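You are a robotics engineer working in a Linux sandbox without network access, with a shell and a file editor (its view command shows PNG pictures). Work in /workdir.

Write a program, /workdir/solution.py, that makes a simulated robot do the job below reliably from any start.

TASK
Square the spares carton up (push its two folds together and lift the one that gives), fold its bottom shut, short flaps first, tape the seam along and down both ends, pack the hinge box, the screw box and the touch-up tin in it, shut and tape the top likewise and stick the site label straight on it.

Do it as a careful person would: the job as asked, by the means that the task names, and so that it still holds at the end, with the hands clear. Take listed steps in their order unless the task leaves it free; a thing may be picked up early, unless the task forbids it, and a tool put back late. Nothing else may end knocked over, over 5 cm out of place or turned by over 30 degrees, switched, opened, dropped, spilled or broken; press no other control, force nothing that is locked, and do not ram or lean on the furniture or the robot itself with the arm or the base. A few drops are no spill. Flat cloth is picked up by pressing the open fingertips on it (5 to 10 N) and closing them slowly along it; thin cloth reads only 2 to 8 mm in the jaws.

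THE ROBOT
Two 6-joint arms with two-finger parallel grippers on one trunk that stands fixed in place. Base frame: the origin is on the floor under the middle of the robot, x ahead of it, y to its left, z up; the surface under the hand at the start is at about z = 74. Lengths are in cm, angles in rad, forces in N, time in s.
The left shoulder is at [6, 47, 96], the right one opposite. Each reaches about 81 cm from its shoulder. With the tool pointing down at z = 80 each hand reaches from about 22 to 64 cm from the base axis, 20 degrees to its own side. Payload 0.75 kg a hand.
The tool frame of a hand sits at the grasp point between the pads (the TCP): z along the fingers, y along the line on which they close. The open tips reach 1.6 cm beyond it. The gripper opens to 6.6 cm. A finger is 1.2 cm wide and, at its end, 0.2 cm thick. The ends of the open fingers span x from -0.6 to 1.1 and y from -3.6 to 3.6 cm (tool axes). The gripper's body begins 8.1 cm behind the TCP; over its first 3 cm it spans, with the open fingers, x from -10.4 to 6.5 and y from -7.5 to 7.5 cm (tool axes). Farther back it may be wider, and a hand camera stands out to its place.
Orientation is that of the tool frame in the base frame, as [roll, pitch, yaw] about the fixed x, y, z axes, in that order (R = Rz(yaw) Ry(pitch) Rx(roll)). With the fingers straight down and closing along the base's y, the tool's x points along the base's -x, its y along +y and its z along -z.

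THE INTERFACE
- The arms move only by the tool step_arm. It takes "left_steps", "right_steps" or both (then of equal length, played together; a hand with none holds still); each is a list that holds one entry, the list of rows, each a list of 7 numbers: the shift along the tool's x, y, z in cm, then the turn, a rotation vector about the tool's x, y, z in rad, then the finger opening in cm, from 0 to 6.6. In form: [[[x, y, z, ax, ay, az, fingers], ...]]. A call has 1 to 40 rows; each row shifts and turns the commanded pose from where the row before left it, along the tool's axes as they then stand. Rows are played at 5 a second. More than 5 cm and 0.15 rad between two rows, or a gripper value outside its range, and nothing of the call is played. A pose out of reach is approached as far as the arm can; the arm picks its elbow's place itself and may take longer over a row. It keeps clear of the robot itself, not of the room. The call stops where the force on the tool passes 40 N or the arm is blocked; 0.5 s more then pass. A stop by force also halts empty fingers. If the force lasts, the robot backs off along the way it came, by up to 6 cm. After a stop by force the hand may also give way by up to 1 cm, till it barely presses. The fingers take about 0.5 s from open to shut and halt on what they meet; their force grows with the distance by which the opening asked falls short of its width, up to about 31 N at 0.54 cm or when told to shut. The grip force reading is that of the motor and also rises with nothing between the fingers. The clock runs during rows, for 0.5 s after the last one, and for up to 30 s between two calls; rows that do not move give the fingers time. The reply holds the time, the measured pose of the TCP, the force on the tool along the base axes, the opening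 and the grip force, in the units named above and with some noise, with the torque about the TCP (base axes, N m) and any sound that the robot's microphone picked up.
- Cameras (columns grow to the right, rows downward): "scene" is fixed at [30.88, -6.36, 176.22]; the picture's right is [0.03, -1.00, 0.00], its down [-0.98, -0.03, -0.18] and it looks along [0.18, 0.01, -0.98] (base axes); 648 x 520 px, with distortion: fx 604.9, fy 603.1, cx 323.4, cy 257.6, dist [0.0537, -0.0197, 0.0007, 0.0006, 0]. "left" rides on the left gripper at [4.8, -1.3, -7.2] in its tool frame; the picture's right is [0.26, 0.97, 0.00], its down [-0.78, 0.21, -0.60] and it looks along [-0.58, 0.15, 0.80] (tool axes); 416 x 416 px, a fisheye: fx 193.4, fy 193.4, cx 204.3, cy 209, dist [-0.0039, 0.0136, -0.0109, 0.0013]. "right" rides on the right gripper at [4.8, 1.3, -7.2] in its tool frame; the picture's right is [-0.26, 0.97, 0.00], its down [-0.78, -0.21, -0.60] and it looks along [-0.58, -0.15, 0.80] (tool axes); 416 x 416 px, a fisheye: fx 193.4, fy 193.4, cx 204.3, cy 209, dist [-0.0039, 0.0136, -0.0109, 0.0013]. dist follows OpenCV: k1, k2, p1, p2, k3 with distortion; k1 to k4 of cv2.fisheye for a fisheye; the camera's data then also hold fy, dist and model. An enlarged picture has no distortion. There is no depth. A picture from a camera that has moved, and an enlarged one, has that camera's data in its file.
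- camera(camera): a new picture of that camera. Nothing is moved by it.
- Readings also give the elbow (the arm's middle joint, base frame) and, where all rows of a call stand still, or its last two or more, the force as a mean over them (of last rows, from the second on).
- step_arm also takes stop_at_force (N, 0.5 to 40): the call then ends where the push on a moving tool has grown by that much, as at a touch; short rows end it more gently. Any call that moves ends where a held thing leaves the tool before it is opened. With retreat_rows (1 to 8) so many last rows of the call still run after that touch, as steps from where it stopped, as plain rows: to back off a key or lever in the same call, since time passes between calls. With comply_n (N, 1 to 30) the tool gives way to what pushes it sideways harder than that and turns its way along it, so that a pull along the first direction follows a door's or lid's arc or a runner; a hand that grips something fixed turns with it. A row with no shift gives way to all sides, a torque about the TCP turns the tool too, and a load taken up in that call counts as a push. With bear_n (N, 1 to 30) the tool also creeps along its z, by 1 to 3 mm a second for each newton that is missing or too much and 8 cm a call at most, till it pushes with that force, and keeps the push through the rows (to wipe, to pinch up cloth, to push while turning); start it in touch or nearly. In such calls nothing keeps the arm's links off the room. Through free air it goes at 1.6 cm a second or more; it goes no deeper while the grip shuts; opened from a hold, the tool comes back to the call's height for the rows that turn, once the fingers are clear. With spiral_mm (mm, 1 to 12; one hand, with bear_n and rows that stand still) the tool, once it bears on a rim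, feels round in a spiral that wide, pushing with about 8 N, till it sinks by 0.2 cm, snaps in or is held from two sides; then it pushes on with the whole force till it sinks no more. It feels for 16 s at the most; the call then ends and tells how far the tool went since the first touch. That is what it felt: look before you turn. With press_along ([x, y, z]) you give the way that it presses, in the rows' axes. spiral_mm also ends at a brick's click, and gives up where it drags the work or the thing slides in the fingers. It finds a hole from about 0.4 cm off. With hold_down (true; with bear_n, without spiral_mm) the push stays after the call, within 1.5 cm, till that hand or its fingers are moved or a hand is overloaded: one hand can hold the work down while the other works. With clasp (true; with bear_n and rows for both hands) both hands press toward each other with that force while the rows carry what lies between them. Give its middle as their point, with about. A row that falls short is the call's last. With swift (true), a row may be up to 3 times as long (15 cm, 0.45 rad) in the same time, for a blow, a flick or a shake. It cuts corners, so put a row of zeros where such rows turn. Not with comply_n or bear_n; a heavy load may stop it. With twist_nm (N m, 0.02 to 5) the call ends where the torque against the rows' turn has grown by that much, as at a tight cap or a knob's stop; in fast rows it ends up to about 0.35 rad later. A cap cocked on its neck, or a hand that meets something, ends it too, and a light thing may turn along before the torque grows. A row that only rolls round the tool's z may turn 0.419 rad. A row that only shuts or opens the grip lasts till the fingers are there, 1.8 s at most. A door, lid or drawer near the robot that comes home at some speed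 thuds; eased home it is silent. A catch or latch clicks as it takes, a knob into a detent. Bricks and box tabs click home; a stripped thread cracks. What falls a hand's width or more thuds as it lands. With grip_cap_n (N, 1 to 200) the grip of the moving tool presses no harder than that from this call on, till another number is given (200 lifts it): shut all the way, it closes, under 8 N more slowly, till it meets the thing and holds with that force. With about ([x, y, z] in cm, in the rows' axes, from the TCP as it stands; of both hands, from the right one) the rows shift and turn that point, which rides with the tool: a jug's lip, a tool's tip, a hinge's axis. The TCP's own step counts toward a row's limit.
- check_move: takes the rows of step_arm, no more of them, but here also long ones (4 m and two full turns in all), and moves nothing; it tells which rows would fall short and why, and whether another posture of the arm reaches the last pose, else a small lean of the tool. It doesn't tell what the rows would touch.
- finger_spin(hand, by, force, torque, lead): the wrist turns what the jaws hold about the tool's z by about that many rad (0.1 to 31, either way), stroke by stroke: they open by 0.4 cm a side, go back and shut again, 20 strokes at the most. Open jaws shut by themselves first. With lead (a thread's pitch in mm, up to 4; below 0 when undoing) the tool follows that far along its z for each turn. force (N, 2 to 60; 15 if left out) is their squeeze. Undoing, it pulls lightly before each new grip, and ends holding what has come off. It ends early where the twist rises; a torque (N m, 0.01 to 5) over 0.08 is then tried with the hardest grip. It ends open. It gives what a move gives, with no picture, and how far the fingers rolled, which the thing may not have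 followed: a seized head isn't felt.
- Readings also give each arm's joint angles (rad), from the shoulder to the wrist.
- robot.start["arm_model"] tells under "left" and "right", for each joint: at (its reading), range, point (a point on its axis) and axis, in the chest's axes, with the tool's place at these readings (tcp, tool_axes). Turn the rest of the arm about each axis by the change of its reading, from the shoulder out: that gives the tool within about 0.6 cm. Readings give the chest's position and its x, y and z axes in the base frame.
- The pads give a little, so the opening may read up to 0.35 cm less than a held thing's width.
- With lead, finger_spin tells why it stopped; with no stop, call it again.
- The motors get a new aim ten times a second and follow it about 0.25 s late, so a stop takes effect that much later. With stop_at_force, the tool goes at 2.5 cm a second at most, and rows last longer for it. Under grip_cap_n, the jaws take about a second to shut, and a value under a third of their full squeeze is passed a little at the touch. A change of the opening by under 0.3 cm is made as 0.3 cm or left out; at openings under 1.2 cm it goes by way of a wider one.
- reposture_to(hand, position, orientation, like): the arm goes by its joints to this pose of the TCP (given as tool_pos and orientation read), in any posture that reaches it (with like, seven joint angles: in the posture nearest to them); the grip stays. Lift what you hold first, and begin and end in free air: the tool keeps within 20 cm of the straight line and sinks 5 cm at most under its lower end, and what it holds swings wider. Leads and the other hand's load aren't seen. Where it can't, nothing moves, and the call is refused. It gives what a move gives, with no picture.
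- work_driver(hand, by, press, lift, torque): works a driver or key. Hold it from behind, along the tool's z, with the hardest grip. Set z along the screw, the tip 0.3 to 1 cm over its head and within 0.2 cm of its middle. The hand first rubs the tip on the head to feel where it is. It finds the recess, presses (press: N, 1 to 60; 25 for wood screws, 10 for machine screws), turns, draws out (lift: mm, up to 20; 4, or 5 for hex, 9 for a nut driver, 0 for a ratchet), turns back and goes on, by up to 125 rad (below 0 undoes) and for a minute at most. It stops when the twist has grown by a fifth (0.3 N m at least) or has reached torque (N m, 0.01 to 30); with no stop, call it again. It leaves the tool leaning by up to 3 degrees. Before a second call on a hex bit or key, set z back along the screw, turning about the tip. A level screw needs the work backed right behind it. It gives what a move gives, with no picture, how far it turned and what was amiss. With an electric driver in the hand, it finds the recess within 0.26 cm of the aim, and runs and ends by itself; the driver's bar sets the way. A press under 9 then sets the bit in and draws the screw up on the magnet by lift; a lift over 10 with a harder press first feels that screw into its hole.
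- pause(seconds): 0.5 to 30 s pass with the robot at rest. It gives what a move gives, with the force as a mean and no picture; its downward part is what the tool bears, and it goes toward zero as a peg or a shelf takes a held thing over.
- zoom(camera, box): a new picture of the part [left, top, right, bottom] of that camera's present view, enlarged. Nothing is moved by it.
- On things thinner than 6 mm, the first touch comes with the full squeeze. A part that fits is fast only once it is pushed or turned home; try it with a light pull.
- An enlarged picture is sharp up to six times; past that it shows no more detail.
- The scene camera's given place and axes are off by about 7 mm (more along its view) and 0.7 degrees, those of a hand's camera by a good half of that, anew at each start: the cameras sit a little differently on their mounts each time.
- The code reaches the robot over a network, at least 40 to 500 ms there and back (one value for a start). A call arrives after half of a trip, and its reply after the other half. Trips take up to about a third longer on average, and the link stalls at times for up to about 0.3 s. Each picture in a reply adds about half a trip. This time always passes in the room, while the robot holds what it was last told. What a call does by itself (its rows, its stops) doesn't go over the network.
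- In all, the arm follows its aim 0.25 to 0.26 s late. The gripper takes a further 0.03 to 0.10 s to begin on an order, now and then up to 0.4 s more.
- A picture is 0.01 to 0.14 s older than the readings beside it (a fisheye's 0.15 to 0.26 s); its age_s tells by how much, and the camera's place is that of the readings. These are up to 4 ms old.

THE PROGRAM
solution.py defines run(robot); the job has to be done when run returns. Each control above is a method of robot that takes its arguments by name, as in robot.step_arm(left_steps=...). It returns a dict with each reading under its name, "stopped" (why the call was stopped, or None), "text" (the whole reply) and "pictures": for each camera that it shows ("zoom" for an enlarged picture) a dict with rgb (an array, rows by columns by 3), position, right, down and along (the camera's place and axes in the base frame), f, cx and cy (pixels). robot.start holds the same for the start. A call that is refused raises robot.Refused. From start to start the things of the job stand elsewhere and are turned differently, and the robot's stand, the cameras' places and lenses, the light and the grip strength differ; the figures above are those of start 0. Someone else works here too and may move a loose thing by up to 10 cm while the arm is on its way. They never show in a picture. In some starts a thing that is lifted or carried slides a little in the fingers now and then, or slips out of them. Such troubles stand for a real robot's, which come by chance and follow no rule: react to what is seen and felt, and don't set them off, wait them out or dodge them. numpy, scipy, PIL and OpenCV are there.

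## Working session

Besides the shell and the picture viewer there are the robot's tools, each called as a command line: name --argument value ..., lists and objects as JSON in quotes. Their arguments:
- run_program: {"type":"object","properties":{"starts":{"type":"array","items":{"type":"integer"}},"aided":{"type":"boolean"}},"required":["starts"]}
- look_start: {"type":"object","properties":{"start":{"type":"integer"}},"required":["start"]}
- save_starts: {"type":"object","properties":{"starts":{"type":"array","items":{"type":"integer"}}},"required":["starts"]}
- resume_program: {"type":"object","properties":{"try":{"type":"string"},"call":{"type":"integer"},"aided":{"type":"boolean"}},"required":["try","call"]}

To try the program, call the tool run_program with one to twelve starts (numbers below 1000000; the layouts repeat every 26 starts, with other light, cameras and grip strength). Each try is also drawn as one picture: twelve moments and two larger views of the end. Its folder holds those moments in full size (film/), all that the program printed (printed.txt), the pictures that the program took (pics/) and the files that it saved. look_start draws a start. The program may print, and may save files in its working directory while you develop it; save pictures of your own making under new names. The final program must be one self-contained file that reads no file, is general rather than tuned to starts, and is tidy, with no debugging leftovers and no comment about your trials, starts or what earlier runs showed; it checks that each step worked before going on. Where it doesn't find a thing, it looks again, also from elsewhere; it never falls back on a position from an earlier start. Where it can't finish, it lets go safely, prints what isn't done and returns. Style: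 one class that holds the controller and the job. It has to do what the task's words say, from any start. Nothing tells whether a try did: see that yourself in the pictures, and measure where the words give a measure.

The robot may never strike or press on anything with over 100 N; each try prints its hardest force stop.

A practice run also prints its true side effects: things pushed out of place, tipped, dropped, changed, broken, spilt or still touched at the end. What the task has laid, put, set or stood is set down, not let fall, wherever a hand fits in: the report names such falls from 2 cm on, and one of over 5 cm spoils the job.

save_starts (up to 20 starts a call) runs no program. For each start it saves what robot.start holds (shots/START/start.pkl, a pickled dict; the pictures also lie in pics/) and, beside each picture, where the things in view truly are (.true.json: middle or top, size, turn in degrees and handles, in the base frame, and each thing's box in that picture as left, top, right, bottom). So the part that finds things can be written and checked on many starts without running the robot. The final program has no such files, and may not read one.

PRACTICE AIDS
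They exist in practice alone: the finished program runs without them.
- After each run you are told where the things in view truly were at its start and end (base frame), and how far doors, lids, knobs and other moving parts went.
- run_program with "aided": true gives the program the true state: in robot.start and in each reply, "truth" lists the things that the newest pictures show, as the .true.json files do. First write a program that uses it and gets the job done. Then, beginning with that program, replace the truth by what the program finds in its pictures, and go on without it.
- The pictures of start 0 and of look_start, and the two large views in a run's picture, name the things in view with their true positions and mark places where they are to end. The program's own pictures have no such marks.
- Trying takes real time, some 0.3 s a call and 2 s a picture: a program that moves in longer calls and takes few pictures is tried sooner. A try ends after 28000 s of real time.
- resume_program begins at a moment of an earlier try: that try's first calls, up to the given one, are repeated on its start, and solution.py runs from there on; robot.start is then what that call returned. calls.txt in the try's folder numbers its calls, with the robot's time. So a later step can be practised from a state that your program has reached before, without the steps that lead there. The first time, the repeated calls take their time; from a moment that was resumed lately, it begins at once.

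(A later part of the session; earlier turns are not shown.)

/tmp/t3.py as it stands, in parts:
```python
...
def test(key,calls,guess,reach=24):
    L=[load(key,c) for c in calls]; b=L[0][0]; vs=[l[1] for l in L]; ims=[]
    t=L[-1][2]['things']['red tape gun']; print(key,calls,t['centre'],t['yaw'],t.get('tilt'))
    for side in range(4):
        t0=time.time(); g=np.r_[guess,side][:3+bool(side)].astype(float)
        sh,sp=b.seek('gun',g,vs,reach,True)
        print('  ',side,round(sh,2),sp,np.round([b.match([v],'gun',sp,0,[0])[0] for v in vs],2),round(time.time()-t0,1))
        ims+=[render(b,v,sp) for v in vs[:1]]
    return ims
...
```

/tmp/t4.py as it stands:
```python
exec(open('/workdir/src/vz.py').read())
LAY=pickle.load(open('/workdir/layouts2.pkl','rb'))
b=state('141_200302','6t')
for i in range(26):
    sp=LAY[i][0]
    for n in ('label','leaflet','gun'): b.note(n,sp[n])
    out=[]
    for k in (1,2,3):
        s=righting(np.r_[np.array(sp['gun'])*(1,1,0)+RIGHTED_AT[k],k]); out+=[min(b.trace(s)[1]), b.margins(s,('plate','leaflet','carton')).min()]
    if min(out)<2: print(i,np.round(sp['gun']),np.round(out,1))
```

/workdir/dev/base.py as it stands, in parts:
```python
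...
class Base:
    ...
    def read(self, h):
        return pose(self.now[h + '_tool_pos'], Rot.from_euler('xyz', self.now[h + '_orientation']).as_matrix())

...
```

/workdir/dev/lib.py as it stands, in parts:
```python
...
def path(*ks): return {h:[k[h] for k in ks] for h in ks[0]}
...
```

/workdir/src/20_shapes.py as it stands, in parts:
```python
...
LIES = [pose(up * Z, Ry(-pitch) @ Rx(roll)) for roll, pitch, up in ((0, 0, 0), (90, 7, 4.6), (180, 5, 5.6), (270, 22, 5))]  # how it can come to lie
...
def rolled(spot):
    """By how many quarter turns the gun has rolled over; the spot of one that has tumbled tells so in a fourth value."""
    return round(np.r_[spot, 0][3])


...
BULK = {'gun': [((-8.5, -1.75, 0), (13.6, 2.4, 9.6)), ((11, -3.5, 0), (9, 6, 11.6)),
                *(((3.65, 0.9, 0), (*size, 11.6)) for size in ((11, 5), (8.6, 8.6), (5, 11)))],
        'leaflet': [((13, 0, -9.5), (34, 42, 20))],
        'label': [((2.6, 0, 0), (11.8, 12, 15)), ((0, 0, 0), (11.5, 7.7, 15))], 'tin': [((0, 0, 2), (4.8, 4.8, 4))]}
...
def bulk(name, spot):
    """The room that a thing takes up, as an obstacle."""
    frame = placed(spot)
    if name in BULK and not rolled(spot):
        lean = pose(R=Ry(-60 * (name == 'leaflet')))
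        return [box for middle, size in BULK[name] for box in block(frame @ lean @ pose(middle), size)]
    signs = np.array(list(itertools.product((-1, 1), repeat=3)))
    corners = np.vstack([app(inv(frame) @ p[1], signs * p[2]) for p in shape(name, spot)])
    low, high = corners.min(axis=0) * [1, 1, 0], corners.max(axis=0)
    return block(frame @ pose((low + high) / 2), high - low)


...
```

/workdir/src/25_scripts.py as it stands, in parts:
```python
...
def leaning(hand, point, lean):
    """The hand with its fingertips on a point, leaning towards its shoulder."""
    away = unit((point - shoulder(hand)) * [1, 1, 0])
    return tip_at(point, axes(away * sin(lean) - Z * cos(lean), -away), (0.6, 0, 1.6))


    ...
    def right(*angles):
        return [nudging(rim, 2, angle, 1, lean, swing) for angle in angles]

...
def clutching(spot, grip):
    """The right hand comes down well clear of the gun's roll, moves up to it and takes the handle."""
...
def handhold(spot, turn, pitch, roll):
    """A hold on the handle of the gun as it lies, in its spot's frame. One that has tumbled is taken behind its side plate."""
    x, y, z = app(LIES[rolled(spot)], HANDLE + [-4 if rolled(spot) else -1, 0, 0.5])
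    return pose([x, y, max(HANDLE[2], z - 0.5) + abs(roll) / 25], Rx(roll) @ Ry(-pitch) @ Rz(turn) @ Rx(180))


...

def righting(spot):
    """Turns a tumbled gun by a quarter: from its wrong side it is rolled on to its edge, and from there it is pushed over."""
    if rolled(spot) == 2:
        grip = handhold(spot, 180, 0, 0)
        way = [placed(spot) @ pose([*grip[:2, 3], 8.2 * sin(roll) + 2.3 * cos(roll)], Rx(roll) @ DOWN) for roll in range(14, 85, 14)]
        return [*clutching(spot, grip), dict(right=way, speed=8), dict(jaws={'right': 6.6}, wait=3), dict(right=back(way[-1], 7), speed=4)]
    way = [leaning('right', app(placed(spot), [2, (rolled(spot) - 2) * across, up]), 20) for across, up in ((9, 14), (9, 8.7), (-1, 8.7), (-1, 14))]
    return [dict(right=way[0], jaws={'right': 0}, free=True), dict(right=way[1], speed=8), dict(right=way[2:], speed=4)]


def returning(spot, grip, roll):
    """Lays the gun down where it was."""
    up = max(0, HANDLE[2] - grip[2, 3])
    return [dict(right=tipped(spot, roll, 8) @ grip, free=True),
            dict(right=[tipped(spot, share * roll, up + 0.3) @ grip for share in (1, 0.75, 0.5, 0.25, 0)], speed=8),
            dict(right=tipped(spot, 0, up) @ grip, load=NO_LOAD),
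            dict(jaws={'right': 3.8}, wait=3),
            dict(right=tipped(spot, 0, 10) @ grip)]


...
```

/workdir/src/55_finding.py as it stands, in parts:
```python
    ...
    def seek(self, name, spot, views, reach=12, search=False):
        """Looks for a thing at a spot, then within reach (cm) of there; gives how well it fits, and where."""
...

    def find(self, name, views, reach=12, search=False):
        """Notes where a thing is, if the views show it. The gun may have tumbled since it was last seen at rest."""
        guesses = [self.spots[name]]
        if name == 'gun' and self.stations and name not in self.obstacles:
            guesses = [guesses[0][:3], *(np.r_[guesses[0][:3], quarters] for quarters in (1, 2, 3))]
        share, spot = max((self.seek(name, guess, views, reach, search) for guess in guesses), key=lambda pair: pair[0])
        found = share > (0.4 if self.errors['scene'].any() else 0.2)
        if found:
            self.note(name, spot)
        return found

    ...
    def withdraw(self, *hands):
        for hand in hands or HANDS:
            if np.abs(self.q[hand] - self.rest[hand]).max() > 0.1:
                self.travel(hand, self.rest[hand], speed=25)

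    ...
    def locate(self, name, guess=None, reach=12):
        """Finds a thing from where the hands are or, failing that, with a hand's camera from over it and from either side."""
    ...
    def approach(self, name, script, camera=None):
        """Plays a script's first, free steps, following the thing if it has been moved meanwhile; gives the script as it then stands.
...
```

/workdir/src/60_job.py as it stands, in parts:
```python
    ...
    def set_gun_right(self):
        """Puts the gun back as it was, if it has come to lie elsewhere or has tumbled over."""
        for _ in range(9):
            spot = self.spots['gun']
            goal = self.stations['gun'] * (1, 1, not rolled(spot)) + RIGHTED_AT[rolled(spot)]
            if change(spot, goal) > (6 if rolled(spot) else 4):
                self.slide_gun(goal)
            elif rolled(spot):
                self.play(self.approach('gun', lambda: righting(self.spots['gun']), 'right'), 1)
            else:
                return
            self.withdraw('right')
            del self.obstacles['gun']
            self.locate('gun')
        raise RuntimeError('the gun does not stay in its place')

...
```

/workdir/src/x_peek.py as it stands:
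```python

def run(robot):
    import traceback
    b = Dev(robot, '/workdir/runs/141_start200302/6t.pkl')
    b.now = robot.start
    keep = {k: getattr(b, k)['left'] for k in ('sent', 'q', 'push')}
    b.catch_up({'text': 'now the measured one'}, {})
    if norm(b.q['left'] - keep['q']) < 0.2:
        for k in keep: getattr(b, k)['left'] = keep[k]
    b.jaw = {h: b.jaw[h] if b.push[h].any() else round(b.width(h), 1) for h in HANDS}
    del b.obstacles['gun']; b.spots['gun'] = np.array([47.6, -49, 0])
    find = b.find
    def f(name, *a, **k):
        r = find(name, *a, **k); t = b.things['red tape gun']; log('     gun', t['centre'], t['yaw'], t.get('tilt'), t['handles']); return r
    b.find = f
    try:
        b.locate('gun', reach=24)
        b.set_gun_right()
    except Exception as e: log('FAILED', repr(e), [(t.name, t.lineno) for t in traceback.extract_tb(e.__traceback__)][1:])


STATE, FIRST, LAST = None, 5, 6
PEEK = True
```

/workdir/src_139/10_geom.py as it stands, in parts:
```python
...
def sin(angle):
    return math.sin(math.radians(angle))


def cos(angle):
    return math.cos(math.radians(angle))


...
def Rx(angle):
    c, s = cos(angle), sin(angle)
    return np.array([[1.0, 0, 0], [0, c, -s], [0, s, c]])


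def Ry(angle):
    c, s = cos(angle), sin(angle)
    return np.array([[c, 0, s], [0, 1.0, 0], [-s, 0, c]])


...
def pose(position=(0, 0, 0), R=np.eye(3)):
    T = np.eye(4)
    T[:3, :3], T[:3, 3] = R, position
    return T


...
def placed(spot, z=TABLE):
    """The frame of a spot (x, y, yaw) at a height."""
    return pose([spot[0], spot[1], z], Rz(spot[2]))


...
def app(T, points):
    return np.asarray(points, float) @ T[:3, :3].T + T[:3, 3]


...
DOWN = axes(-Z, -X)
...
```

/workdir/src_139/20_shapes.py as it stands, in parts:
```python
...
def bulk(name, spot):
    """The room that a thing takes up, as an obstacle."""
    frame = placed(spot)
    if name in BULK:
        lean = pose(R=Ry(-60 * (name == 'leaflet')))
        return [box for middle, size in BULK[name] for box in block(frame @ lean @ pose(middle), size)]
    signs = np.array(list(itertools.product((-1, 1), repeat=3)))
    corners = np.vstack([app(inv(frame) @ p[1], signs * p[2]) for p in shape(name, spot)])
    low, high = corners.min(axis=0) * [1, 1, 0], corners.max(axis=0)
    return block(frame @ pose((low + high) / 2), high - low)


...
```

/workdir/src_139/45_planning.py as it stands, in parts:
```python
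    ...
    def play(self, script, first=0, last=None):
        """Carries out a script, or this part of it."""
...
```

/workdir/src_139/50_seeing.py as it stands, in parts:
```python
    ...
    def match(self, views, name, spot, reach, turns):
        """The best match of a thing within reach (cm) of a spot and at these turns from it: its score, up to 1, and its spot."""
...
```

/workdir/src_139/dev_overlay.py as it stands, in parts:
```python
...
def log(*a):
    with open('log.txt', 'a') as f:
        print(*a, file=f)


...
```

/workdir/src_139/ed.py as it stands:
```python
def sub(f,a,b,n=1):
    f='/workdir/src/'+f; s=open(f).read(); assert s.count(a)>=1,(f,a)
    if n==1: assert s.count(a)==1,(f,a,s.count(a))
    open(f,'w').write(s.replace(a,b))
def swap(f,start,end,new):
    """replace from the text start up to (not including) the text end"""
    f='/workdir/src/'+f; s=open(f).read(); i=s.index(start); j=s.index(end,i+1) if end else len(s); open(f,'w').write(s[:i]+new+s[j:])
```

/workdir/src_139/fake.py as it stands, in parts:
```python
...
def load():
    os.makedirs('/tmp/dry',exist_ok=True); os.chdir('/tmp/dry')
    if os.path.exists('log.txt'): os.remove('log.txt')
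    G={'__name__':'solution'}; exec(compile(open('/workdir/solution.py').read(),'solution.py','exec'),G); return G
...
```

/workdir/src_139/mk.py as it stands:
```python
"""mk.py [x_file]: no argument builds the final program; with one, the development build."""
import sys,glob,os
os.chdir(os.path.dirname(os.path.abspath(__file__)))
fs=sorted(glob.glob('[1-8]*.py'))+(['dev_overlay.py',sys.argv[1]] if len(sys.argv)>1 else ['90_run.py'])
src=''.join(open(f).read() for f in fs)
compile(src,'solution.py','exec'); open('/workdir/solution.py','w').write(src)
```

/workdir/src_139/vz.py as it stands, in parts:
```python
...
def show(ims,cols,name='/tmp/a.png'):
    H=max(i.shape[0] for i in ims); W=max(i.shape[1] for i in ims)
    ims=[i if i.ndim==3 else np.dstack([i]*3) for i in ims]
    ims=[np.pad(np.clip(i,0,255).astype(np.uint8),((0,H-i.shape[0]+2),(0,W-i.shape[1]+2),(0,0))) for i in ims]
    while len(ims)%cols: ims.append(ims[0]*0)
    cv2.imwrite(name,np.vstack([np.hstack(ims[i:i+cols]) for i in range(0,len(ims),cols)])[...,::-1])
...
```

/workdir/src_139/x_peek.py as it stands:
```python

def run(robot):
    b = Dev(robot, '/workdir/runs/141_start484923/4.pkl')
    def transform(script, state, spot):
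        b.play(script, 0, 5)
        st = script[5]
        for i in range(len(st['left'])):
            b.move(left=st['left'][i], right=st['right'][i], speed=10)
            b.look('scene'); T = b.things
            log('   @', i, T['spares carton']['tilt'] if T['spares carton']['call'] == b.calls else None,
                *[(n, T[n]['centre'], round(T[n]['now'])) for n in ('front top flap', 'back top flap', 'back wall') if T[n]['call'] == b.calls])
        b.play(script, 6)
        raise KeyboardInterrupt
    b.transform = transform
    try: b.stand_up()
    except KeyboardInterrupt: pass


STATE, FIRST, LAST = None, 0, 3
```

```bash
cd /workdir; cut -c1-170 runs/147_start200302/log.txt | grep -v tight | sed -n 18,80p
```

```text
  find gun  share [0.12 0.26 0.   0.39 0.72 0.8  0.26 0.  ] [ 56.8 -43.5 -11.8   2. ] true [ 57.2 -43.3 -12. ]
     gun [57.2, -43.3, 76.7] -12.0 175 [[48.5, -39.7, 76.1]]
[197] set_gun_right:2139 R p[ 50.  -40.3  86.7] e[ 0.5 -0.2  0.4] F[-5. -1.  1.] w5.48
[198] set_gun_right:2139 R p[ 49.2 -40.4  82.3] e[-0.2 -0.3  0. ] F[ 1. -1.  2.] w5.48
  find gun  share [0.97] [ 56.8 -43.  -13.    2. ] true [ 57.2 -43.1 -13. ]
     gun [57.2, -43.1, 76.7] -13.0 176 [[48.4, -39.4, 76.1]]
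[200] set_gun_right:2139 R p[ 49.5 -39.2  82.2] e[-0.   0.4 -0.1] F[-6. -0.  1.] w5.48
[201] set_gun_right:2139 R p[ 49.6 -39.5  76.3] e[ 0.1  0.  -0. ] F[2. 1. 2.] w5.48
[202] set_gun_right:2139 R p[ 50.3 -39.7  76.4] e[ 0.1 -0.   0.1] F[-5. -1.  2.] w5.48
[203] set_gun_right:2139 R p[ 50.3 -39.8  76.4] e[ 0.1 -0.1  0.1] F[-5. -0.  1.] w2.17
[204] set_gun_right:2139 R p[ 50.4 -39.9  82.3] e[ 0.2 -0.2 -0.1] F[-4.  2.  3.] w2.17
[205] set_gun_right:2139 R p[ 50.4 -39.9  82.3] e[ 0.2 -0.2 -0.1] F[-0.  1. -1.] w6.58
[206] set_gun_right:2139 R p[ 48.8 -46.4  83.1] e[ 0.2  0.1 -0. ] F[-2.  2. -1.] w6.58
[207] set_gun_right:2142 R p[ 31.2 -42.  111.2] e[-0.  -0.1 -0. ] F[4. 1. 2.] w6.58
  find gun  share [0.06 0.16 0.11 0.81 0.21 0.15 0.12 0.95] [ 47.8 -43.2 -13.5   3. ] true [ 55.4 -43.5  11. ]
     gun [55.4, -43.5, 79.9] 11.0 90 [[46.1, -45.4, 80.7]]
FAILED RuntimeError('no free way for the right hand') [('set_gun_right', 2137), ('slide_gun', 2126), ('approach', 1711), ('play', 2444), ('play', 1468), ('travel', 1381),
```

```bash
cd /workdir/src; ls ../runs/147_start200302/dump | tr '\n' ' '; sed -i "s/^        print('  ',side/        if sp is None: continue\n        print('  ',side/; s/for v in vs\[:1\]\]/for v in vs[:2]]/; s/t.get('tilt'))/t.get('tilt'),t['call'])/" /tmp/t3.py; cat > /tmp/t5.py <<'EOF'
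import sys; sys.path.insert(0,'/tmp')
from t3 import *
ims=test('147_200302',(208,209),(56.8,-43,-13),12)
show(ims+[cv2.resize(cv2.imread(f)[...,::-1],(340,272)) for f in sorted(glob.glob('/workdir/runs/147_start200302/film/*.png'))[-4:]],4)
EOF
python3 /tmp/t5.py
```

```text
0179_right.pkl 0180_scene.pkl 0183_right.pkl 0195_right.pkl 0196_scene.pkl 0199_right.pkl 0208_right.pkl 0209_scene.pkl 147_200302 (208, 209) [55.4, -43.5, 79.9] 11.0 90 206
   0 0.16 [ 46.91 -39.46 159.08] [0.15 0.2 ] 0.5
   1 0.81 [ 49.04 -38.49 -16.38   1.  ] [0.45 0.69] 1.2
   2 0.19 [ 51.73 -40.63  -0.86   2.  ] [0.12 0.1 ] 1.2
   3 0.95 [ 47.81 -43.24 -13.53   3.  ] [0.59 0.82] 1.2
```

View /tmp/a.png

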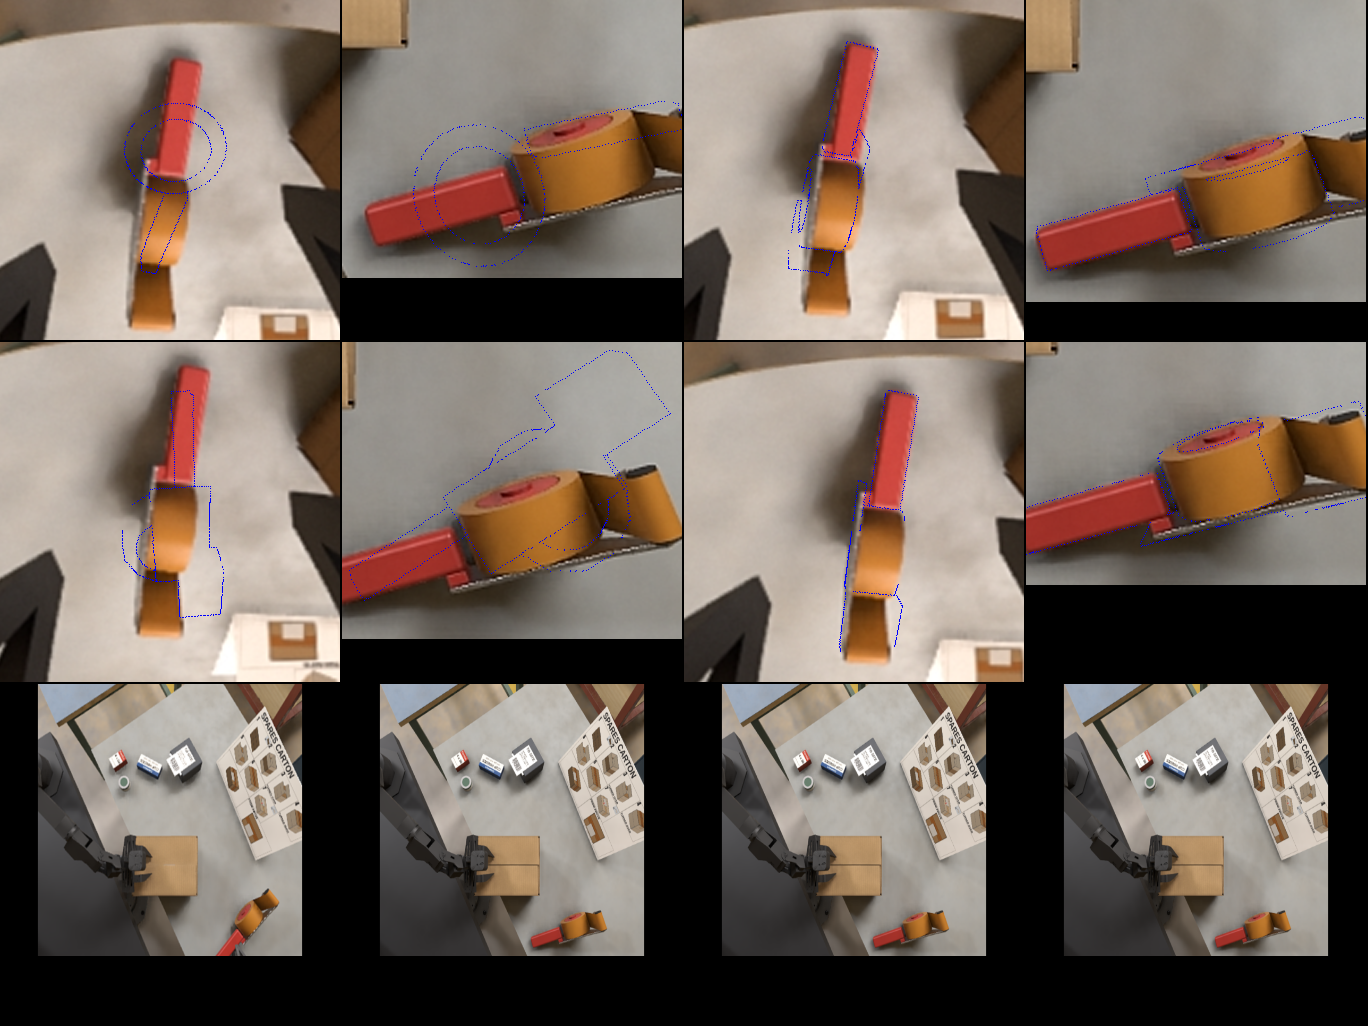

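```bash
cd /workdir/src; cat > /tmp/e3.py <<'EOF'
from ed import *
sub('20_shapes.py', """    if name in BULK and not rolled(spot):
        lean = pose(R=Ry(-60 * (name == 'leaflet')))
""", """    if name in BULK:
        lean = pose(R=Ry(-60)) if name == 'leaflet' else LIES[rolled(spot)]
""")
swap('25_scripts.py', 'def righting(spot):', 'def returning(spot', '''def upending(spot):
    """Rolls the gun from its wrong side on to its edge and lets its handle down."""
    def hand(roll, up):
        return placed(spot) @ pose([*grip[:2, 3], up], Rx(roll) @ DOWN)
    grip = handhold(spot, 180, 0, 0)
    return [*clutching(spot, grip),
            dict(right=[hand(roll, 8.2 * sin(roll) + 2.3 * cos(roll)) for roll in range(13, 79, 13)], speed=8),
            dict(jaws={'right': 6.6}, wait=3),
            dict(right=[hand(60, 5.6), hand(30, 4), hand(0, 4), hand(0, 14)], speed=8)]


def toppling(spot):
    """Pushes the gun from either edge over on to its side plate."""
    way = [leaning('right', app(placed(spot), [2, (rolled(spot) - 2) * across, up]), 20) for across, up in ((9, 14), (9, 8.7), (-1, 8.7), (-1, 14))]
    return [dict(right=way[0], jaws={'right': 0}, free=True), dict(right=way[1], speed=8), dict(right=way[2:], speed=4)]


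''')
sub('60_job.py', '''            elif rolled(spot):
                self.play(self.approach('gun', lambda: righting(self.spots['gun']), 'right'), 1)
''', '''            elif rolled(spot) == 2:
                self.play(self.approach('gun', lambda: upending(self.spots['gun']), 'right'), 1)
            elif rolled(spot):
                self.play(toppling(spot))
''')
swap('55_finding.py', "    def find(self, name", "        found = share >", '''    def seek_gun(self, views, reach):
        """Looks for the gun in each of the ways in which it can lie."""
        def likeness(result):
            return result[0] and result[0] + np.mean([self.match([view], 'gun', result[1], 0, [0])[0] for view in views])
        spot = self.spots['gun'][:3]
        return max((self.seek('gun', guess, views, reach) for guess in (spot, *(np.r_[spot, quarters] for quarters in (1, 2, 3)))), key=likeness)

    def find(self, name, views, reach=12, search=False):
        loose = name == 'gun' and self.stations and name not in self.obstacles
        share, spot = self.seek_gun(views, reach) if loose else self.seek(name, self.spots[name], views, reach, search)
''')
EOF
PYTHONPATH=. python3 /tmp/e3.py; python3 mk.py x_peek.py
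sed -i "s/s=righting(/s=(upending if k==2 else toppling)(/" /tmp/t4.py; python3 /tmp/t4.py
```

```text
1 [ 45. -44.   9.] [5.8 5.8 5.4 5.4 5.9 1.1]
22 [ 44. -43.   3.] [5.6 5.6 5.2 5.2 5.7 0.5]
```

resume_program --try "141_start200302" --call 195 --aided true

```text
start 200302: the program ran to its end; ended at 635 s after 103 calls; force stops 0; side effects: site carton back bottom is still touched; site carton front bottom is still touched; picture: runs/148_start200302/film.png
truly, at the start (base frame, cm): spares carton middle [45.5, -7.0, 74.2], turned -79.0 degrees; hinge box middle [51.6, 26.9, 75.8], turned 124.0 degrees; spares carton inside top [41.1, -7.9, 82.8], turned -79.0 degrees; screw box middle [42.2, 13.2, 75.9], turned -167.0 degrees; touch-up tin middle [37.6, 27.2, 76.0], turned -78.0 degrees; site label middle [64.6, 18.8, 81.5], turned -90.0 degrees; spares carton left bottom flap middle [36.0, -5.3, 74.9], turned to 0.0 degrees (shut 90.0, open 0.0); spares carton front bottom flap middle [36.3, -8.8, 74.2], turned to 0.0 degrees (shut 90.0, open 0.0); spares carton left wall middle [44.8, -3.5, 74.9], turned to 2.0 degrees (shut 90.0, open 0.0); spares carton back bottom flap middle [39.7, -25.5, 75.2], turned to 0.0 degrees (shut 90.0, open 0.0); label feeder middle [67.2, 18.8, 77.7], turned -90.0 degrees; spares carton back wall middle [48.9, -23.6, 75.2], turned to 178.0 degrees (shut 90.0, open 0.0); spares carton left top flap middle [53.6, -1.8, 74.9], turned to 0.0 degrees (shut 90.0, open 0.0); spares carton front top flap middle [54.7, -5.1, 74.2], turned to 0.0 degrees (shut 90.0, open 0.0)
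truly, at the end (base frame, cm): spares carton middle [33.5, -18.2, 87.6], turned -32.0 degrees; hinge box middle [51.6, 26.9, 75.8], turned 124.0 degrees; spares carton inside top [38.0, -10.8, 92.1], turned -32.0 degrees; screw box middle [39.6, 37.2, 75.9], turned -89.0 degrees; touch-up tin middle [37.6, 27.2, 76.0], turned -78.0 degrees; site label middle [64.6, 18.8, 81.5], turned -90.0 degrees; spares carton left bottom flap middle [31.5, -6.9, 92.3], turned to 89.7 degrees (shut 90.0, open 0.0); spares carton front bottom flap middle [35.7, -14.5, 92.9], turned to 88.2 degrees (shut 90.0, open 0.0); spares carton back bottom flap middle [40.8, -7.4, 92.8], turned to 88.3 degrees (shut 90.0, open 0.0); spares carton left wall middle [27.9, -4.5, 87.6], turned to 87.9 degrees (shut 90.0, open 0.0); spares carton back wall middle [43.1, -3.7, 87.6], turned to 92.1 degrees (shut 90.0, open 0.0); spares carton right bottom flap middle [45.1, -15.0, 92.3], turned to 89.7 degrees (shut 90.0, open 0.0); spares carton left top flap middle [27.9, -4.5, 78.7], turned to -0.0 degrees (shut 90.0, open 0.0); spares carton front top flap middle [33.5, -18.1, 78.3], turned to 1.3 degrees (shut 90.0, open 0.0); spares carton right wall middle [48.7, -17.4, 87.6], turned to 87.9 degrees (shut 90.0, open 0.0); spares carton right top flap middle [48.6, -17.4, 78.7], turned to -0.1 degrees (shut 90.0, open 0.0)
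truly, parts that move: spares carton left bottom flap turns from 90 (shut) to 0 (open) degrees: 0 at the start, 0 to 89.7 on the way, 89.7 at the end; spares carton front bottom flap turns from 90 (shut) to 0 (open) degrees: 0 at the start, 0 to 89.8 on the way, 88.2 at the end; spares carton left wall turns from 90 (shut) to 0 (open) degrees: 2 at the start, 2 to 88 on the way, 87.9 at the end; spares carton back bottom flap turns from 90 (shut) to 0 (open) degrees: 0 at the start, 0 to 89.8 on the way, 88.3 at the end; spares carton back wall turns from 90 (shut) to 0 (open) degrees: 178 at the start, 92 to 178 on the way, 92.1 at the end; spares carton left top flap turns from 90 (shut) to 0 (open) degrees: 0 at the start, 0 to 0 on the way, -0 at the end; spares carton front top flap turns from 90 (shut) to 0 (open) degrees: 0 at the start, 0 to 1.3 on the way, 1.3 at the end; spares carton right bottom flap turns from 90 (shut) to 0 (open) degrees: 89.7 at the start, 89.7 to 89.7 on the way, 89.7 at the end
```

```bash
cd /workdir; cut -c1-150 runs/148_start200302/log.txt | grep -v tight | sed -n 26,80p
```

```text
[202] set_gun_right:2150 R p[ 50.5 -39.8  76.5] e[0.6 0.  0.2] F[-6. -1.  2.] w5.48
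[203] set_gun_right:2150 R p[ 50.5 -39.8  76.6] e[ 0.6 -0.   0.3] F[-5.  0.  3.] w2.17
[204] set_gun_right:2150 R p[ 50.4 -39.9  82.5] e[ 0.4 -0.1  0. ] F[-4.  1.  0.] w2.17
[205] set_gun_right:2150 R p[ 50.4 -39.9  82.5] e[ 0.4 -0.1  0. ] F[-0. -0. -0.] w6.58
[206] set_gun_right:2150 R p[ 50.4 -39.8  88.4] e[0.4 0.  0.4] F[ 1. -0. -3.] w6.58
[207] set_gun_right:2155 R p[ 31.3 -42.  111.4] e[ 0.  -0.1  0.1] F[4. 1. 2.] w6.58
  find gun  share [0.11 0.11 0.   0.82 0.54 0.15 0.93] [ 54.4 -44.9 -22.8   3. ] true [ 55.6 -42.  -22. ]
     gun [55.6, -42.0, 78.9] -22.0 90 [[46.9, -38.5, 77.2]]
[210] set_gun_right:2152 R p[ 60.1 -37.4  89.8] e[ 0.3 -0.1  0.1] F[-6. -2.  0.] w0.0
[211] set_gun_right:2152 R p[ 59.8 -37.4  84.2] e[ 0.1 -0.  -0.2] F[1. 1. 2.] w0.0
[212] set_gun_right:2152 R p[ 55.8 -46.5  89.7] e[-0.1  0.1  0. ] F[ 0. -0. -4.] w0.0
[213] set_gun_right:2155 R p[ 31.2 -41.8 111. ] e[-0.1  0.  -0.2] F[4. 1. 3.] w0.0
  find gun  share [0.33 0.18 0.64 0.68 0.   0.2  0.   0.98] [ 52.2 -51.4 -16.2   3. ] true [ 53.2 -48.5 -15. ]
     gun [53.2, -48.5, 78.9] -15.0 90 [[44.2, -46.0, 77.2]]
[216] slide_gun:2137 R p[ 44.9 -46.7  87.3] e[-0.1 -0.3 -0.1] F[1. 1. 3.] w5.45
[217] slide_gun:2137 R p[ 45.2 -46.4  83.3] e[ 0.1 -0.  -0. ] F[ 0. -1.  3.] w5.45
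  find gun  share [0.71 0.71] [ 52.2 -51.4 -16.3   3. ] true [ 53.2 -48.5 -15. ]
     gun [53.2, -48.5, 78.9] -15.0 90 [[44.2, -46.0, 77.2]]
[219] slide_gun:2139 R p[ 45.1 -46.3  87.6] e[0.  0.1 0.3] F[-0. -0. -4.] w5.45
[220] slide_gun:2139 R p[ 45.  -46.4  83. ] e[-0.1  0.  -0.3] F[ 1. -0.  2.] w5.45
[221] slide_gun:2139 R p[ 45.2 -46.4  77.4] e[ 0.1 -0.   0. ] F[ 1. -0.  2.] w5.45
[222] slide_gun:2139 R p[ 45.9 -46.6  77.4] e[0.1 0.  0.1] F[-5. -0.  2.] w5.45
[223] slide_gun:2139 R p[ 45.9 -46.6  77.4] e[0.1 0.  0.1] F[-3. -0.  3.] w3.36
[224] slide_gun:2139 R p[ 45.9 -46.6  77.5] e[ 0.2  0.  -0. ] F[ 4.  0. -6.] w3.36
[225] slide_gun:2139 R p[ 49.3 -40.3  77.7] e[ 0.  -0.1  0.2] F[-6. -2.  2.] w3.36
[226] slide_gun:2139 R p[ 49.4 -40.2  77.6] e[0.2 0.  0.3] F[-3. -1.  3.] w3.36
[227] slide_gun:2139 R p[ 49.5 -40.2  77.6] e[0.2 0.  0.3] F[4. 0. 0.] w4.47
[228] slide_gun:2139 R p[ 49.2 -40.1  87.7] e[-0.1  0.1  0.4] F[ 1. -0. -4.] w4.47
[229] set_gun_right:2155 R p[ 31.1 -41.8 111.2] e[-0.2 -0.  -0. ] F[3. 0. 2.] w4.47
  find gun  share [0.18 0.18 0.   0.7  0.46 0.47 0.87] [ 56.9 -43.   -0.4   3. ] true [ 57. -40.   0.]
     gun [57.0, -40.0, 78.9] 0.0 90 [[47.6, -40.1, 77.2]]
[232] set_gun_right:2152 R p[ 59.2 -33.8  89.9] e[0.3 0.2 0.2] F[-6. -1.  1.] w0.0
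[233] set_gun_right:2152 R p[ 58.8 -34.1  84.3] e[-0.2 -0.  -0.2] F[0. 1. 3.] w0.0
[234] set_gun_right:2152 R p[ 59.1 -44.2  89.9] e[ 0.2 -0.2  0.2] F[ 1. -0. -5.] w0.0
[235] set_gun_right:2155 R p[ 31.1 -42.2 111. ] e[-0.2 -0.3 -0.2] F[4. 0. 3.] w0.0
  find gun  share [0.41 0.15 0.76 0.76 0.   0.51 0.   0.86] [ 56.3 -49.5  -7.1   3. ] true [ 56.8 -46.5  -6. ]
     gun [56.8, -46.5, 78.9] -6.0 90 [[47.5, -45.5, 77.2]]
[238] slide_gun:2137 R p[ 48.9 -45.9  87.8] e[ 0.4 -0.2  0.4] F[-4. -0.  2.] w5.54
[239] slide_gun:2137 R p[ 48.2 -45.8  83.1] e[-0.3 -0.1 -0.2] F[1. 0. 3.] w5.54
  find gun  share [0.66 0.66] [ 56.3 -49.5  -7.1   3. ] true [ 56.8 -46.5  -6. ]
     gun [56.8, -46.5, 78.9] -6.0 90 [[47.5, -45.5, 77.2]]
[241] slide_gun:2139 R p[ 48.5 -45.6  87.5] e[0.  0.1 0.2] F[ 0.  1. -4.] w5.54
[242] slide_gun:2139 R p[ 48.7 -45.8  83. ] e[ 0.2 -0.  -0.4] F[1. 0. 3.] w5.54
[243] slide_gun:2139 R p[ 48.3 -45.7  77.4] e[-0.1  0.   0. ] F[0. 1. 3.] w5.54
[244] slide_gun:2139 R p[ 49.1 -45.7  77.5] e[-0.1  0.1  0.1] F[-5. -0.  2.] w5.54
[245] slide_gun:2139 R p[ 49.1 -45.7  77.5] e[-0.1  0.1  0.2] F[-5.  0.  2.] w3.36
[246] slide_gun:2139 R p[ 49.1 -45.7  77.5] e[-0.1  0.1 -0. ] F[ 4.  1. -5.] w3.36
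[247] slide_gun:2139 R p[ 49.  -40.2  77.6] e[-0.2  0.   0.1] F[-6. -2.  1.] w3.36
[248] slide_gun:2139 R p[ 49.1 -40.2  77.5] e[-0.1  0.   0.2] F[-5.  0.  2.] w3.36
[249] slide_gun:2139 R p[ 49.3 -40.1  77.5] e[-0.   0.1  0.2] F[-2. -1.  2.] w4.47
[250] slide_gun:2139 R p[ 49.1 -40.1  87.9] e[-0.2  0.1  0.5] F[ 0.  1. -3.] w4.47
[251] set_gun_right:2155 R p[ 30.9 -41.5 111.4] e[-0.4  0.3  0.1] F[4. 1. 2.] w4.47
  find gun  share [0.17 0.12 0.   0.68 0.4  0.42 0.87] [ 56.8 -43.1  -0.8   3. ] true [ 56.9 -40.1   0. ]
     gun [56.9, -40.1, 78.9] 0.0 90 [[47.6, -40.0, 77.2]]
[254] set_gun_right:2152 R p[ 59.2 -34.2  89.8] e[ 0.2 -0.1  0.1] F[-6. -1. -0.] w0.0
```

```bash
cd /workdir/src; cat > /tmp/e3.py <<'EOF'
from ed import *
swap('25_scripts.py', 'def toppling(spot):', 'def returning(spot', '''def toppling(spot):
    """Tips the gun from either edge over on to its side plate; a level push would only slide it."""
    marks = ((8, 14), (8, 5.5), (3, 9.3), (-1.5, 9.8), (-1.5, 14))
    way = [leaning('right', app(placed(spot), [2.5, (rolled(spot) - 2) * across, up]), 20) for across, up in marks]
    return [dict(right=way[0], jaws={'right': 0}, free=True), dict(right=way[1], speed=8), dict(right=way[2:], speed=4)]


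''')
EOF
PYTHONPATH=. python3 /tmp/e3.py; sed -i "s/np.array(\[47.6, -49, 0\])/np.array([55, -44, 0.])/" x_peek.py; python3 mk.py x_peek.py; sed -n 222,226p ../runs/148_start200302/calls.txt
```

```text
222 461.4 s step_arm
223 466.2 s step_arm
224 468.9 s step_arm
225 469.0 s camera
226 469.3 s camera
```

resume_program --try "148_start200302" --call 224 --aided true

```text
start 200302: the program ran to its end; ended at 512 s after 24 calls; force stops 0; side effects: site carton back bottom is still touched; site carton front bottom is still touched; picture: runs/149_start200302/film.png
truly, at the start (base frame, cm): spares carton middle [45.5, -7.0, 74.2], turned -79.0 degrees; hinge box middle [51.6, 26.9, 75.8], turned 124.0 degrees; spares carton inside top [41.1, -7.9, 82.8], turned -79.0 degrees; screw box middle [42.2, 13.2, 75.9], turned -167.0 degrees; touch-up tin middle [37.6, 27.2, 76.0], turned -78.0 degrees; site label middle [64.6, 18.8, 81.5], turned -90.0 degrees; spares carton left bottom flap middle [36.0, -5.3, 74.9], turned to 0.0 degrees (shut 90.0, open 0.0); spares carton front bottom flap middle [36.3, -8.8, 74.2], turned to 0.0 degrees (shut 90.0, open 0.0); spares carton left wall middle [44.8, -3.5, 74.9], turned to 2.0 degrees (shut 90.0, open 0.0); spares carton back bottom flap middle [39.7, -25.5, 75.2], turned to 0.0 degrees (shut 90.0, open 0.0); label feeder middle [67.2, 18.8, 77.7], turned -90.0 degrees; spares carton back wall middle [48.9, -23.6, 75.2], turned to 178.0 degrees (shut 90.0, open 0.0); spares carton left top flap middle [53.6, -1.8, 74.9], turned to 0.0 degrees (shut 90.0, open 0.0); spares carton front top flap middle [54.7, -5.1, 74.2], turned to 0.0 degrees (shut 90.0, open 0.0)
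truly, at the end (base frame, cm): spares carton middle [33.4, -18.2, 87.6], turned -32.0 degrees; hinge box middle [51.6, 26.9, 75.8], turned 124.0 degrees; spares carton inside top [38.0, -10.8, 92.1], turned -32.0 degrees; screw box middle [39.6, 37.2, 75.9], turned -89.0 degrees; touch-up tin middle [37.6, 27.2, 76.0], turned -78.0 degrees; site label middle [64.6, 18.8, 81.5], turned -90.0 degrees; spares carton left bottom flap middle [31.5, -6.9, 92.3], turned to 89.7 degrees (shut 90.0, open 0.0); spares carton front bottom flap middle [35.7, -14.5, 92.8], turned to 88.6 degrees (shut 90.0, open 0.0); spares carton back bottom flap middle [40.8, -7.4, 92.8], turned to 88.7 degrees (shut 90.0, open 0.0); spares carton left wall middle [27.9, -4.5, 87.6], turned to 87.9 degrees (shut 90.0, open 0.0); spares carton back wall middle [43.1, -3.7, 87.6], turned to 92.1 degrees (shut 90.0, open 0.0); spares carton right bottom flap middle [45.0, -15.0, 92.3], turned to 89.7 degrees (shut 90.0, open 0.0); spares carton left top flap middle [27.9, -4.5, 78.7], turned to -0.0 degrees (shut 90.0, open 0.0); spares carton front top flap middle [33.5, -18.1, 78.3], turned to 1.4 degrees (shut 90.0, open 0.0); spares carton right wall middle [48.6, -17.4, 87.6], turned to 87.9 degrees (shut 90.0, open 0.0); spares carton right top flap middle [48.6, -17.4, 78.7], turned to -0.1 degrees (shut 90.0, open 0.0)
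truly, parts that move: spares carton left bottom flap turns from 90 (shut) to 0 (open) degrees: 0 at the start, 0 to 89.7 on the way, 89.7 at the end; spares carton front bottom flap turns from 90 (shut) to 0 (open) degrees: 0 at the start, 0 to 89.8 on the way, 88.6 at the end; spares carton left wall turns from 90 (shut) to 0 (open) degrees: 2 at the start, 2 to 88 on the way, 87.9 at the end; spares carton back bottom flap turns from 90 (shut) to 0 (open) degrees: 0 at the start, 0 to 89.8 on the way, 88.7 at the end; spares carton back wall turns from 90 (shut) to 0 (open) degrees: 178 at the start, 92 to 178 on the way, 92.1 at the end; spares carton left top flap turns from 90 (shut) to 0 (open) degrees: 0 at the start, 0 to 0 on the way, -0 at the end; spares carton front top flap turns from 90 (shut) to 0 (open) degrees: 0 at the start, 0 to 1.4 on the way, 1.4 at the end; spares carton right bottom flap turns from 90 (shut) to 0 (open) degrees: 89.7 at the start, 89.7 to 89.7 on the way, 89.7 at the end
```

```bash
cd /workdir; cut -c1-150 runs/149_start200302/log.txt | grep -v "tight\|slide_gun" | sed -n 1,40p
```

```text
  find gun  share [0.07 0.1  0.   0.82 0.   0.17 0.93] [ 54.4 -44.9 -22.8   3. ] true [ 57.  -46.8  -2. ]
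     gun [57.0, -46.8, 76.9] -2.0 0 [[47.6, -48.2, 76.9]]
[181] set_gun_right:2153 R p[ 59.6 -38.3  89.6] e[-0.2  0.2 -0.2] F[-7. -0.  1.] w0.0
[182] set_gun_right:2153 R p[ 60.1 -38.   81.5] e[0.3 0.5 0.3] F[2. 2. 6.] w0.0
[183] set_gun_right:2153 R p[ 56.2 -47.2  89.7] e[ 0.  0. -0.] F[ 0. -0. -4.] w0.0
[184] set_gun_right:2156 R p[ 31.2 -41.9 110.8] e[-0.1 -0.1 -0.4] F[ 5. -0.  2.] w0.0
  find gun  share [0.   0.93 0.   0.56 0.   0.33 0.   0.41] [ 50.2 -54.4 -38.8] true [ 50.4 -54.3 -39. ]
     gun [50.4, -54.3, 76.9] -39.0 0 [[42.0, -49.8, 76.9]]
  find gun  share [0.94] [ 50.2 -54.3 -38.9] true [ 50.4 -54.3 -39. ]
     gun [50.4, -54.3, 76.9] -39.0 0 [[42.0, -49.8, 76.9]]
[200] set_gun_right:2156 R p[ 30.8 -41.9 111.5] e[-0.4 -0.1  0.3] F[4. 1. 2.] w4.47
  find gun  share [0.88 0.62 0.66 0.2  0.5  0.16 0.15] [ 56.7 -47.   -2.2] true [ 56.9 -46.8  -2. ]
     gun [56.9, -46.8, 76.9] -2.0 0 [[47.5, -48.2, 76.9]]
```

```bash
cd /workdir/src; sed -i 's/marks = ((8, 14), (8, 5.5),/marks = ((8.6, 14), (8.6, 5.3),/' 25_scripts.py; sed -i "s/np.array(\[55, -44, 0.\])/np.array([42, -55, 0.])/" x_peek.py; python3 - <<'EOF'
s=open('/workdir/src/x_peek.py').read()
s=s.replace("""        b.set_gun_right()
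""","""        b.set_gun_right()
        log('@@@ other edge')
        spot = b.spots['gun']; grip = handhold(np.r_[spot, 0], 180, 0, 0)
        hand = lambda roll, up: placed(spot) @ pose([*grip[:2, 3], up], Rx(roll) @ DOWN)
        b.play([*clutching(spot, grip), dict(right=[hand(r, 2.3 + 4.2 * sin(r)) for r in (15, 30, 45, 60, 74)], speed=8), dict(jaws={'right': 6.6}, wait=3),
                dict(right=[hand(50, 4.6), hand(25, 4), hand(0, 4), hand(0, 14)], speed=8)])
        b.withdraw('right'); del b.obstacles['gun']; b.locate('gun'); b.set_gun_right()
""")
open('/workdir/src/x_peek.py','w').write(s)
EOF
python3 mk.py x_peek.py; cat > /tmp/t5.py <<'EOF'
import sys; sys.path.insert(0,'/tmp')
from t3 import *
for key,c,xy in (('110_130',214,(46.7,-54.7)),('110_134',218,(47.4,-48.9)),('110_134',541,(48,-49)),('115_146',264,(38,-59.7)),('115_149',530,(39.7,-59)),('126_30288',378,(45.6,-48)),('126_69637',469,(55,-67)),('128_30288',497,(47.4,-48))):
    run,st=key.split('_'); fs=[int(f.split('/')[-1][:4]) for f in sorted(glob.glob(f'/workdir/runs/{run}_start{st}/dump/*right.pkl')) if int(f.split('/')[-1][:4])>c+2]
    if not fs: print(key,'none'); continue
    L=[load(key,fs[0]),load(key,fs[0]+1)]; b=L[0][0]; vs=[l[1] for l in L]; b.errors['known']=np.zeros(6)
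    out=[]
    for side in range(4):
        sh,sp=b.seek('gun',np.r_[xy,0,side][:3+bool(side)].astype(float),vs,24)
        out.append((round(float(sh),2),round(float(np.mean([b.match([v],'gun',sp,0,[0])[0] for v in vs])),2)))
    print(key,out)
EOF
python3 /tmp/t5.py
```

```text
110_130 [(0.95, 0.67), (0.52, 0.28), (0.6, 0.39), (0.46, 0.29)]
110_134 [(0.36, 0.33), (0.37, 0.02), (0.55, 0.19), (0.16, 0.17)]
110_134 [(0.85, 0.58), (0.5, 0.32), (0.55, 0.25), (0.28, 0.03)]
115_146 [(0.87, 0.65), (0.58, 0.45), (0.67, 0.3), (0.46, 0.41)]
115_149 [(0.94, 0.54), (0.66, 0.26), (0.5, 0.32), (0.55, 0.23)]
126_30288 [(0.16, 0.07), (0.7, 0.1), (0.18, 0.06), (0.0, -0.0)]
126_69637 [(0.87, 0.56), (0.36, 0.23), (0.55, 0.32), (0.18, 0.14)]
128_30288 [(0.88, 0.48), (0.57, 0.41), (0.55, 0.18), (0.45, 0.13)]
```

resume_program --try "139_start200302" --call 236 --aided true

```text
start 200302: the program ran to its end; ended at 605 s after 47 calls; force stops 0; side effects: site tape gun is still touched; picture: runs/150_start200302/film.png
truly, at the start (base frame, cm): spares carton middle [45.5, -7.0, 74.2], turned -79.0 degrees; hinge box middle [51.6, 26.9, 75.8], turned 124.0 degrees; spares carton inside top [41.1, -7.9, 82.8], turned -79.0 degrees; screw box middle [42.2, 13.2, 75.9], turned -167.0 degrees; touch-up tin middle [37.6, 27.2, 76.0], turned -78.0 degrees; site label middle [64.6, 18.8, 81.5], turned -90.0 degrees; spares carton left bottom flap middle [36.0, -5.3, 74.9], turned to 0.0 degrees (shut 90.0, open 0.0); spares carton front bottom flap middle [36.3, -8.8, 74.2], turned to 0.0 degrees (shut 90.0, open 0.0); spares carton left wall middle [44.8, -3.5, 74.9], turned to 2.0 degrees (shut 90.0, open 0.0); spares carton back bottom flap middle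 [39.7, -25.5, 75.2], turned to 0.0 degrees (shut 90.0, open 0.0); label feeder middle [67.2, 18.8, 77.7], turned -90.0 degrees; spares carton back wall middle [48.9, -23.6, 75.2], turned to 178.0 degrees (shut 90.0, open 0.0); spares carton left top flap middle [53.6, -1.8, 74.9], turned to 0.0 degrees (shut 90.0, open 0.0); spares carton front top flap middle [54.7, -5.1, 74.2], turned to 0.0 degrees (shut 90.0, open 0.0)
truly, at the end (base frame, cm): spares carton middle [33.0, -18.4, 87.6], turned -32.0 degrees; hinge box middle [51.6, 26.9, 75.8], turned 124.0 degrees; spares carton inside top [37.5, -11.0, 92.1], turned -32.0 degrees; screw box middle [39.6, 37.3, 75.9], turned -89.0 degrees; touch-up tin middle [37.6, 27.2, 76.0], turned -78.0 degrees; site label middle [64.6, 18.8, 81.5], turned -90.0 degrees; red tape gun middle [56.7, -49.4, 79.7], turned -2.0 degrees; spares carton right top flap middle [48.1, -17.5, 78.7], turned to -0.1 degrees (shut 90.0, open 0.0); spares carton right wall middle [48.1, -17.5, 87.6], turned to 88.1 degrees (shut 90.0, open 0.0); spares carton front top flap middle [33.0, -18.4, 78.3], turned to -0.3 degrees (shut 90.0, open 0.0); spares carton right bottom flap middle [44.5, -15.1, 92.3], turned to 90.0 degrees (shut 90.0, open 0.0); spares carton front bottom flap middle [35.2, -14.7, 92.7], turned to 90.2 degrees (shut 90.0, open 0.0); spares carton back bottom flap middle [40.3, -7.6, 92.7], turned to 90.3 degrees (shut 90.0, open 0.0)
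truly, parts that move: spares carton left bottom flap turns from 90 (shut) to 0 (open) degrees: 0 at the start, -17.1 to 138.3 on the way, 90 at the end; spares carton front bottom flap turns from 90 (shut) to 0 (open) degrees: 0 at the start, -3.8 to 90.3 on the way, 90.2 at the end; spares carton left wall turns from 90 (shut) to 0 (open) degrees: 2 at the start, 2 to 135 on the way, 88.1 at the end; spares carton back bottom flap turns from 90 (shut) to 0 (open) degrees: 0 at the start, -0.4 to 90.3 on the way, 90.3 at the end; spares carton back wall turns from 90 (shut) to 0 (open) degrees: 178 at the start, 45 to 178 on the way, 91.9 at the end; spares carton left top flap turns from 90 (shut) to 0 (open) degrees: 0 at the start, 0 to 0 on the way, -0 at the end; spares carton front top flap turns from 90 (shut) to 0 (open) degrees: 0 at the start, -1.9 to 1.8 on the way, -0.3 at the end; spares carton back top flap turns from 90 (shut) to 0 (open) degrees: 0 at the start, 0 to 3.9 on the way, 2.2 at the end
```

```bash
cd /workdir; cut -c1-150 runs/150_start200302/log.txt | grep -v "tight\|slide_gun:" | sed -n 1,50p
```

```text
  find gun  share [0.   0.35 0.   0.6  0.   0.35 0.   0.8 ] [ 46.2 -64.8  58.1   3. ] true [ 44.1 -63.2  59. ]
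     gun [44.1, -63.2, 78.9] 59.0 90 [[39.3, -71.2, 77.2]]
  find gun  share [0.53 0.53] [ 46.1 -64.9  58.9   3. ] true [ 44.1 -63.2  59. ]
     gun [44.1, -63.2, 78.9] 59.0 90 [[39.3, -71.2, 77.2]]
[194] set_gun_right:2156 R p[ 31.4 -41.7 111.2] e[ 0.1  0.1 -0.1] F[4. 1. 2.] w4.47
  find gun  share [0.23 0.14 0.   0.66 0.33 0.48 0.94] [ 57.1 -43.4  -1.1   3. ] true [ 57.2 -40.3   0. ]
     gun [57.2, -40.3, 78.9] 0.0 90 [[47.9, -40.3, 77.2]]
[197] set_gun_right:2153 R p[ 59.7 -34.9  89.7] e[-0.  -0.1  0. ] F[-6. -2.  0.] w0.0
[198] set_gun_right:2153 R p[ 59.9 -34.6  81. ] e[ 0.1  0.2 -0.1] F[ 2. -1.  4.] w0.0
[199] set_gun_right:2153 R p[ 59.8 -45.   90. ] e[ 0.2 -0.1  0.3] F[ 0.  0. -4.] w0.0
[200] set_gun_right:2156 R p[ 31.1 -41.3 111.3] e[-0.2  0.5  0. ] F[4. 0. 3.] w0.0
  find gun  share [0.   0.86 0.   0.63 0.   0.33 0.   0.37] [ 56.1 -53.2 -22.5] true [ 56.3 -53.2 -22. ]
     gun [56.3, -53.2, 76.9] -22.0 0 [[47.0, -51.2, 76.9]]
  find gun  share [0.94] [ 56.  -53.2 -22.6] true [ 56.3 -53.2 -22. ]
     gun [56.3, -53.2, 76.9] -22.0 0 [[47.0, -51.2, 76.9]]
[216] set_gun_right:2156 R p[ 31.  -41.8 111.3] e[-0.2 -0.   0. ] F[4. 0. 2.] w4.47
  find gun  share [0.93 0.67 0.64 0.2  0.46 0.32 0.36] [ 56.9 -47.1  -1.7] true [ 57.1 -47.   -2. ]
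     gun [57.1, -47.0, 76.9] -2.0 0 [[47.7, -48.4, 76.9]]
@@@ other edge
[219]  R p[ 51.9 -49.1  86.5] e[ 0.1 -0.4  0.2] F[-6.  0.  1.] w5.48
[220]  R p[ 51.6 -48.8  82.3] e[-0.1 -0.1 -0. ] F[ 1. -1.  2.] w5.48
[221]  R p[ 51.8 -48.8  76.3] e[ 0.1 -0.1  0. ] F[1. 1. 2.] w5.48
[222]  R p[ 52.6 -48.8  76.2] e[ 0.1 -0.1 -0.1] F[-8.  0.  1.] w5.48
[223]  R p[ 52.6 -48.8  76.2] e[ 0.1 -0.1 -0.1] F[-6. -1.  1.] w2.17
[224]  R p[ 52.4 -48.4  79.9] e[-0.   0.3 -0.5] F[-7.  3. -1.] w2.17
  NOTE 225 right hand out of reach, approached as far as the arm can: row 1 (row 1: the arm can't take that pose from this posture; short by 0.0 cm an
[225]  R p[ 52.4 -48.5  79.8] e[0. 0. 0.] F[ 1. -1. -3.] w6.61
FAILED RuntimeError('a move ended early: out of reach') [('play', 2458), ('play', 1478), ('move', 2530), ('move', 1276)]
```

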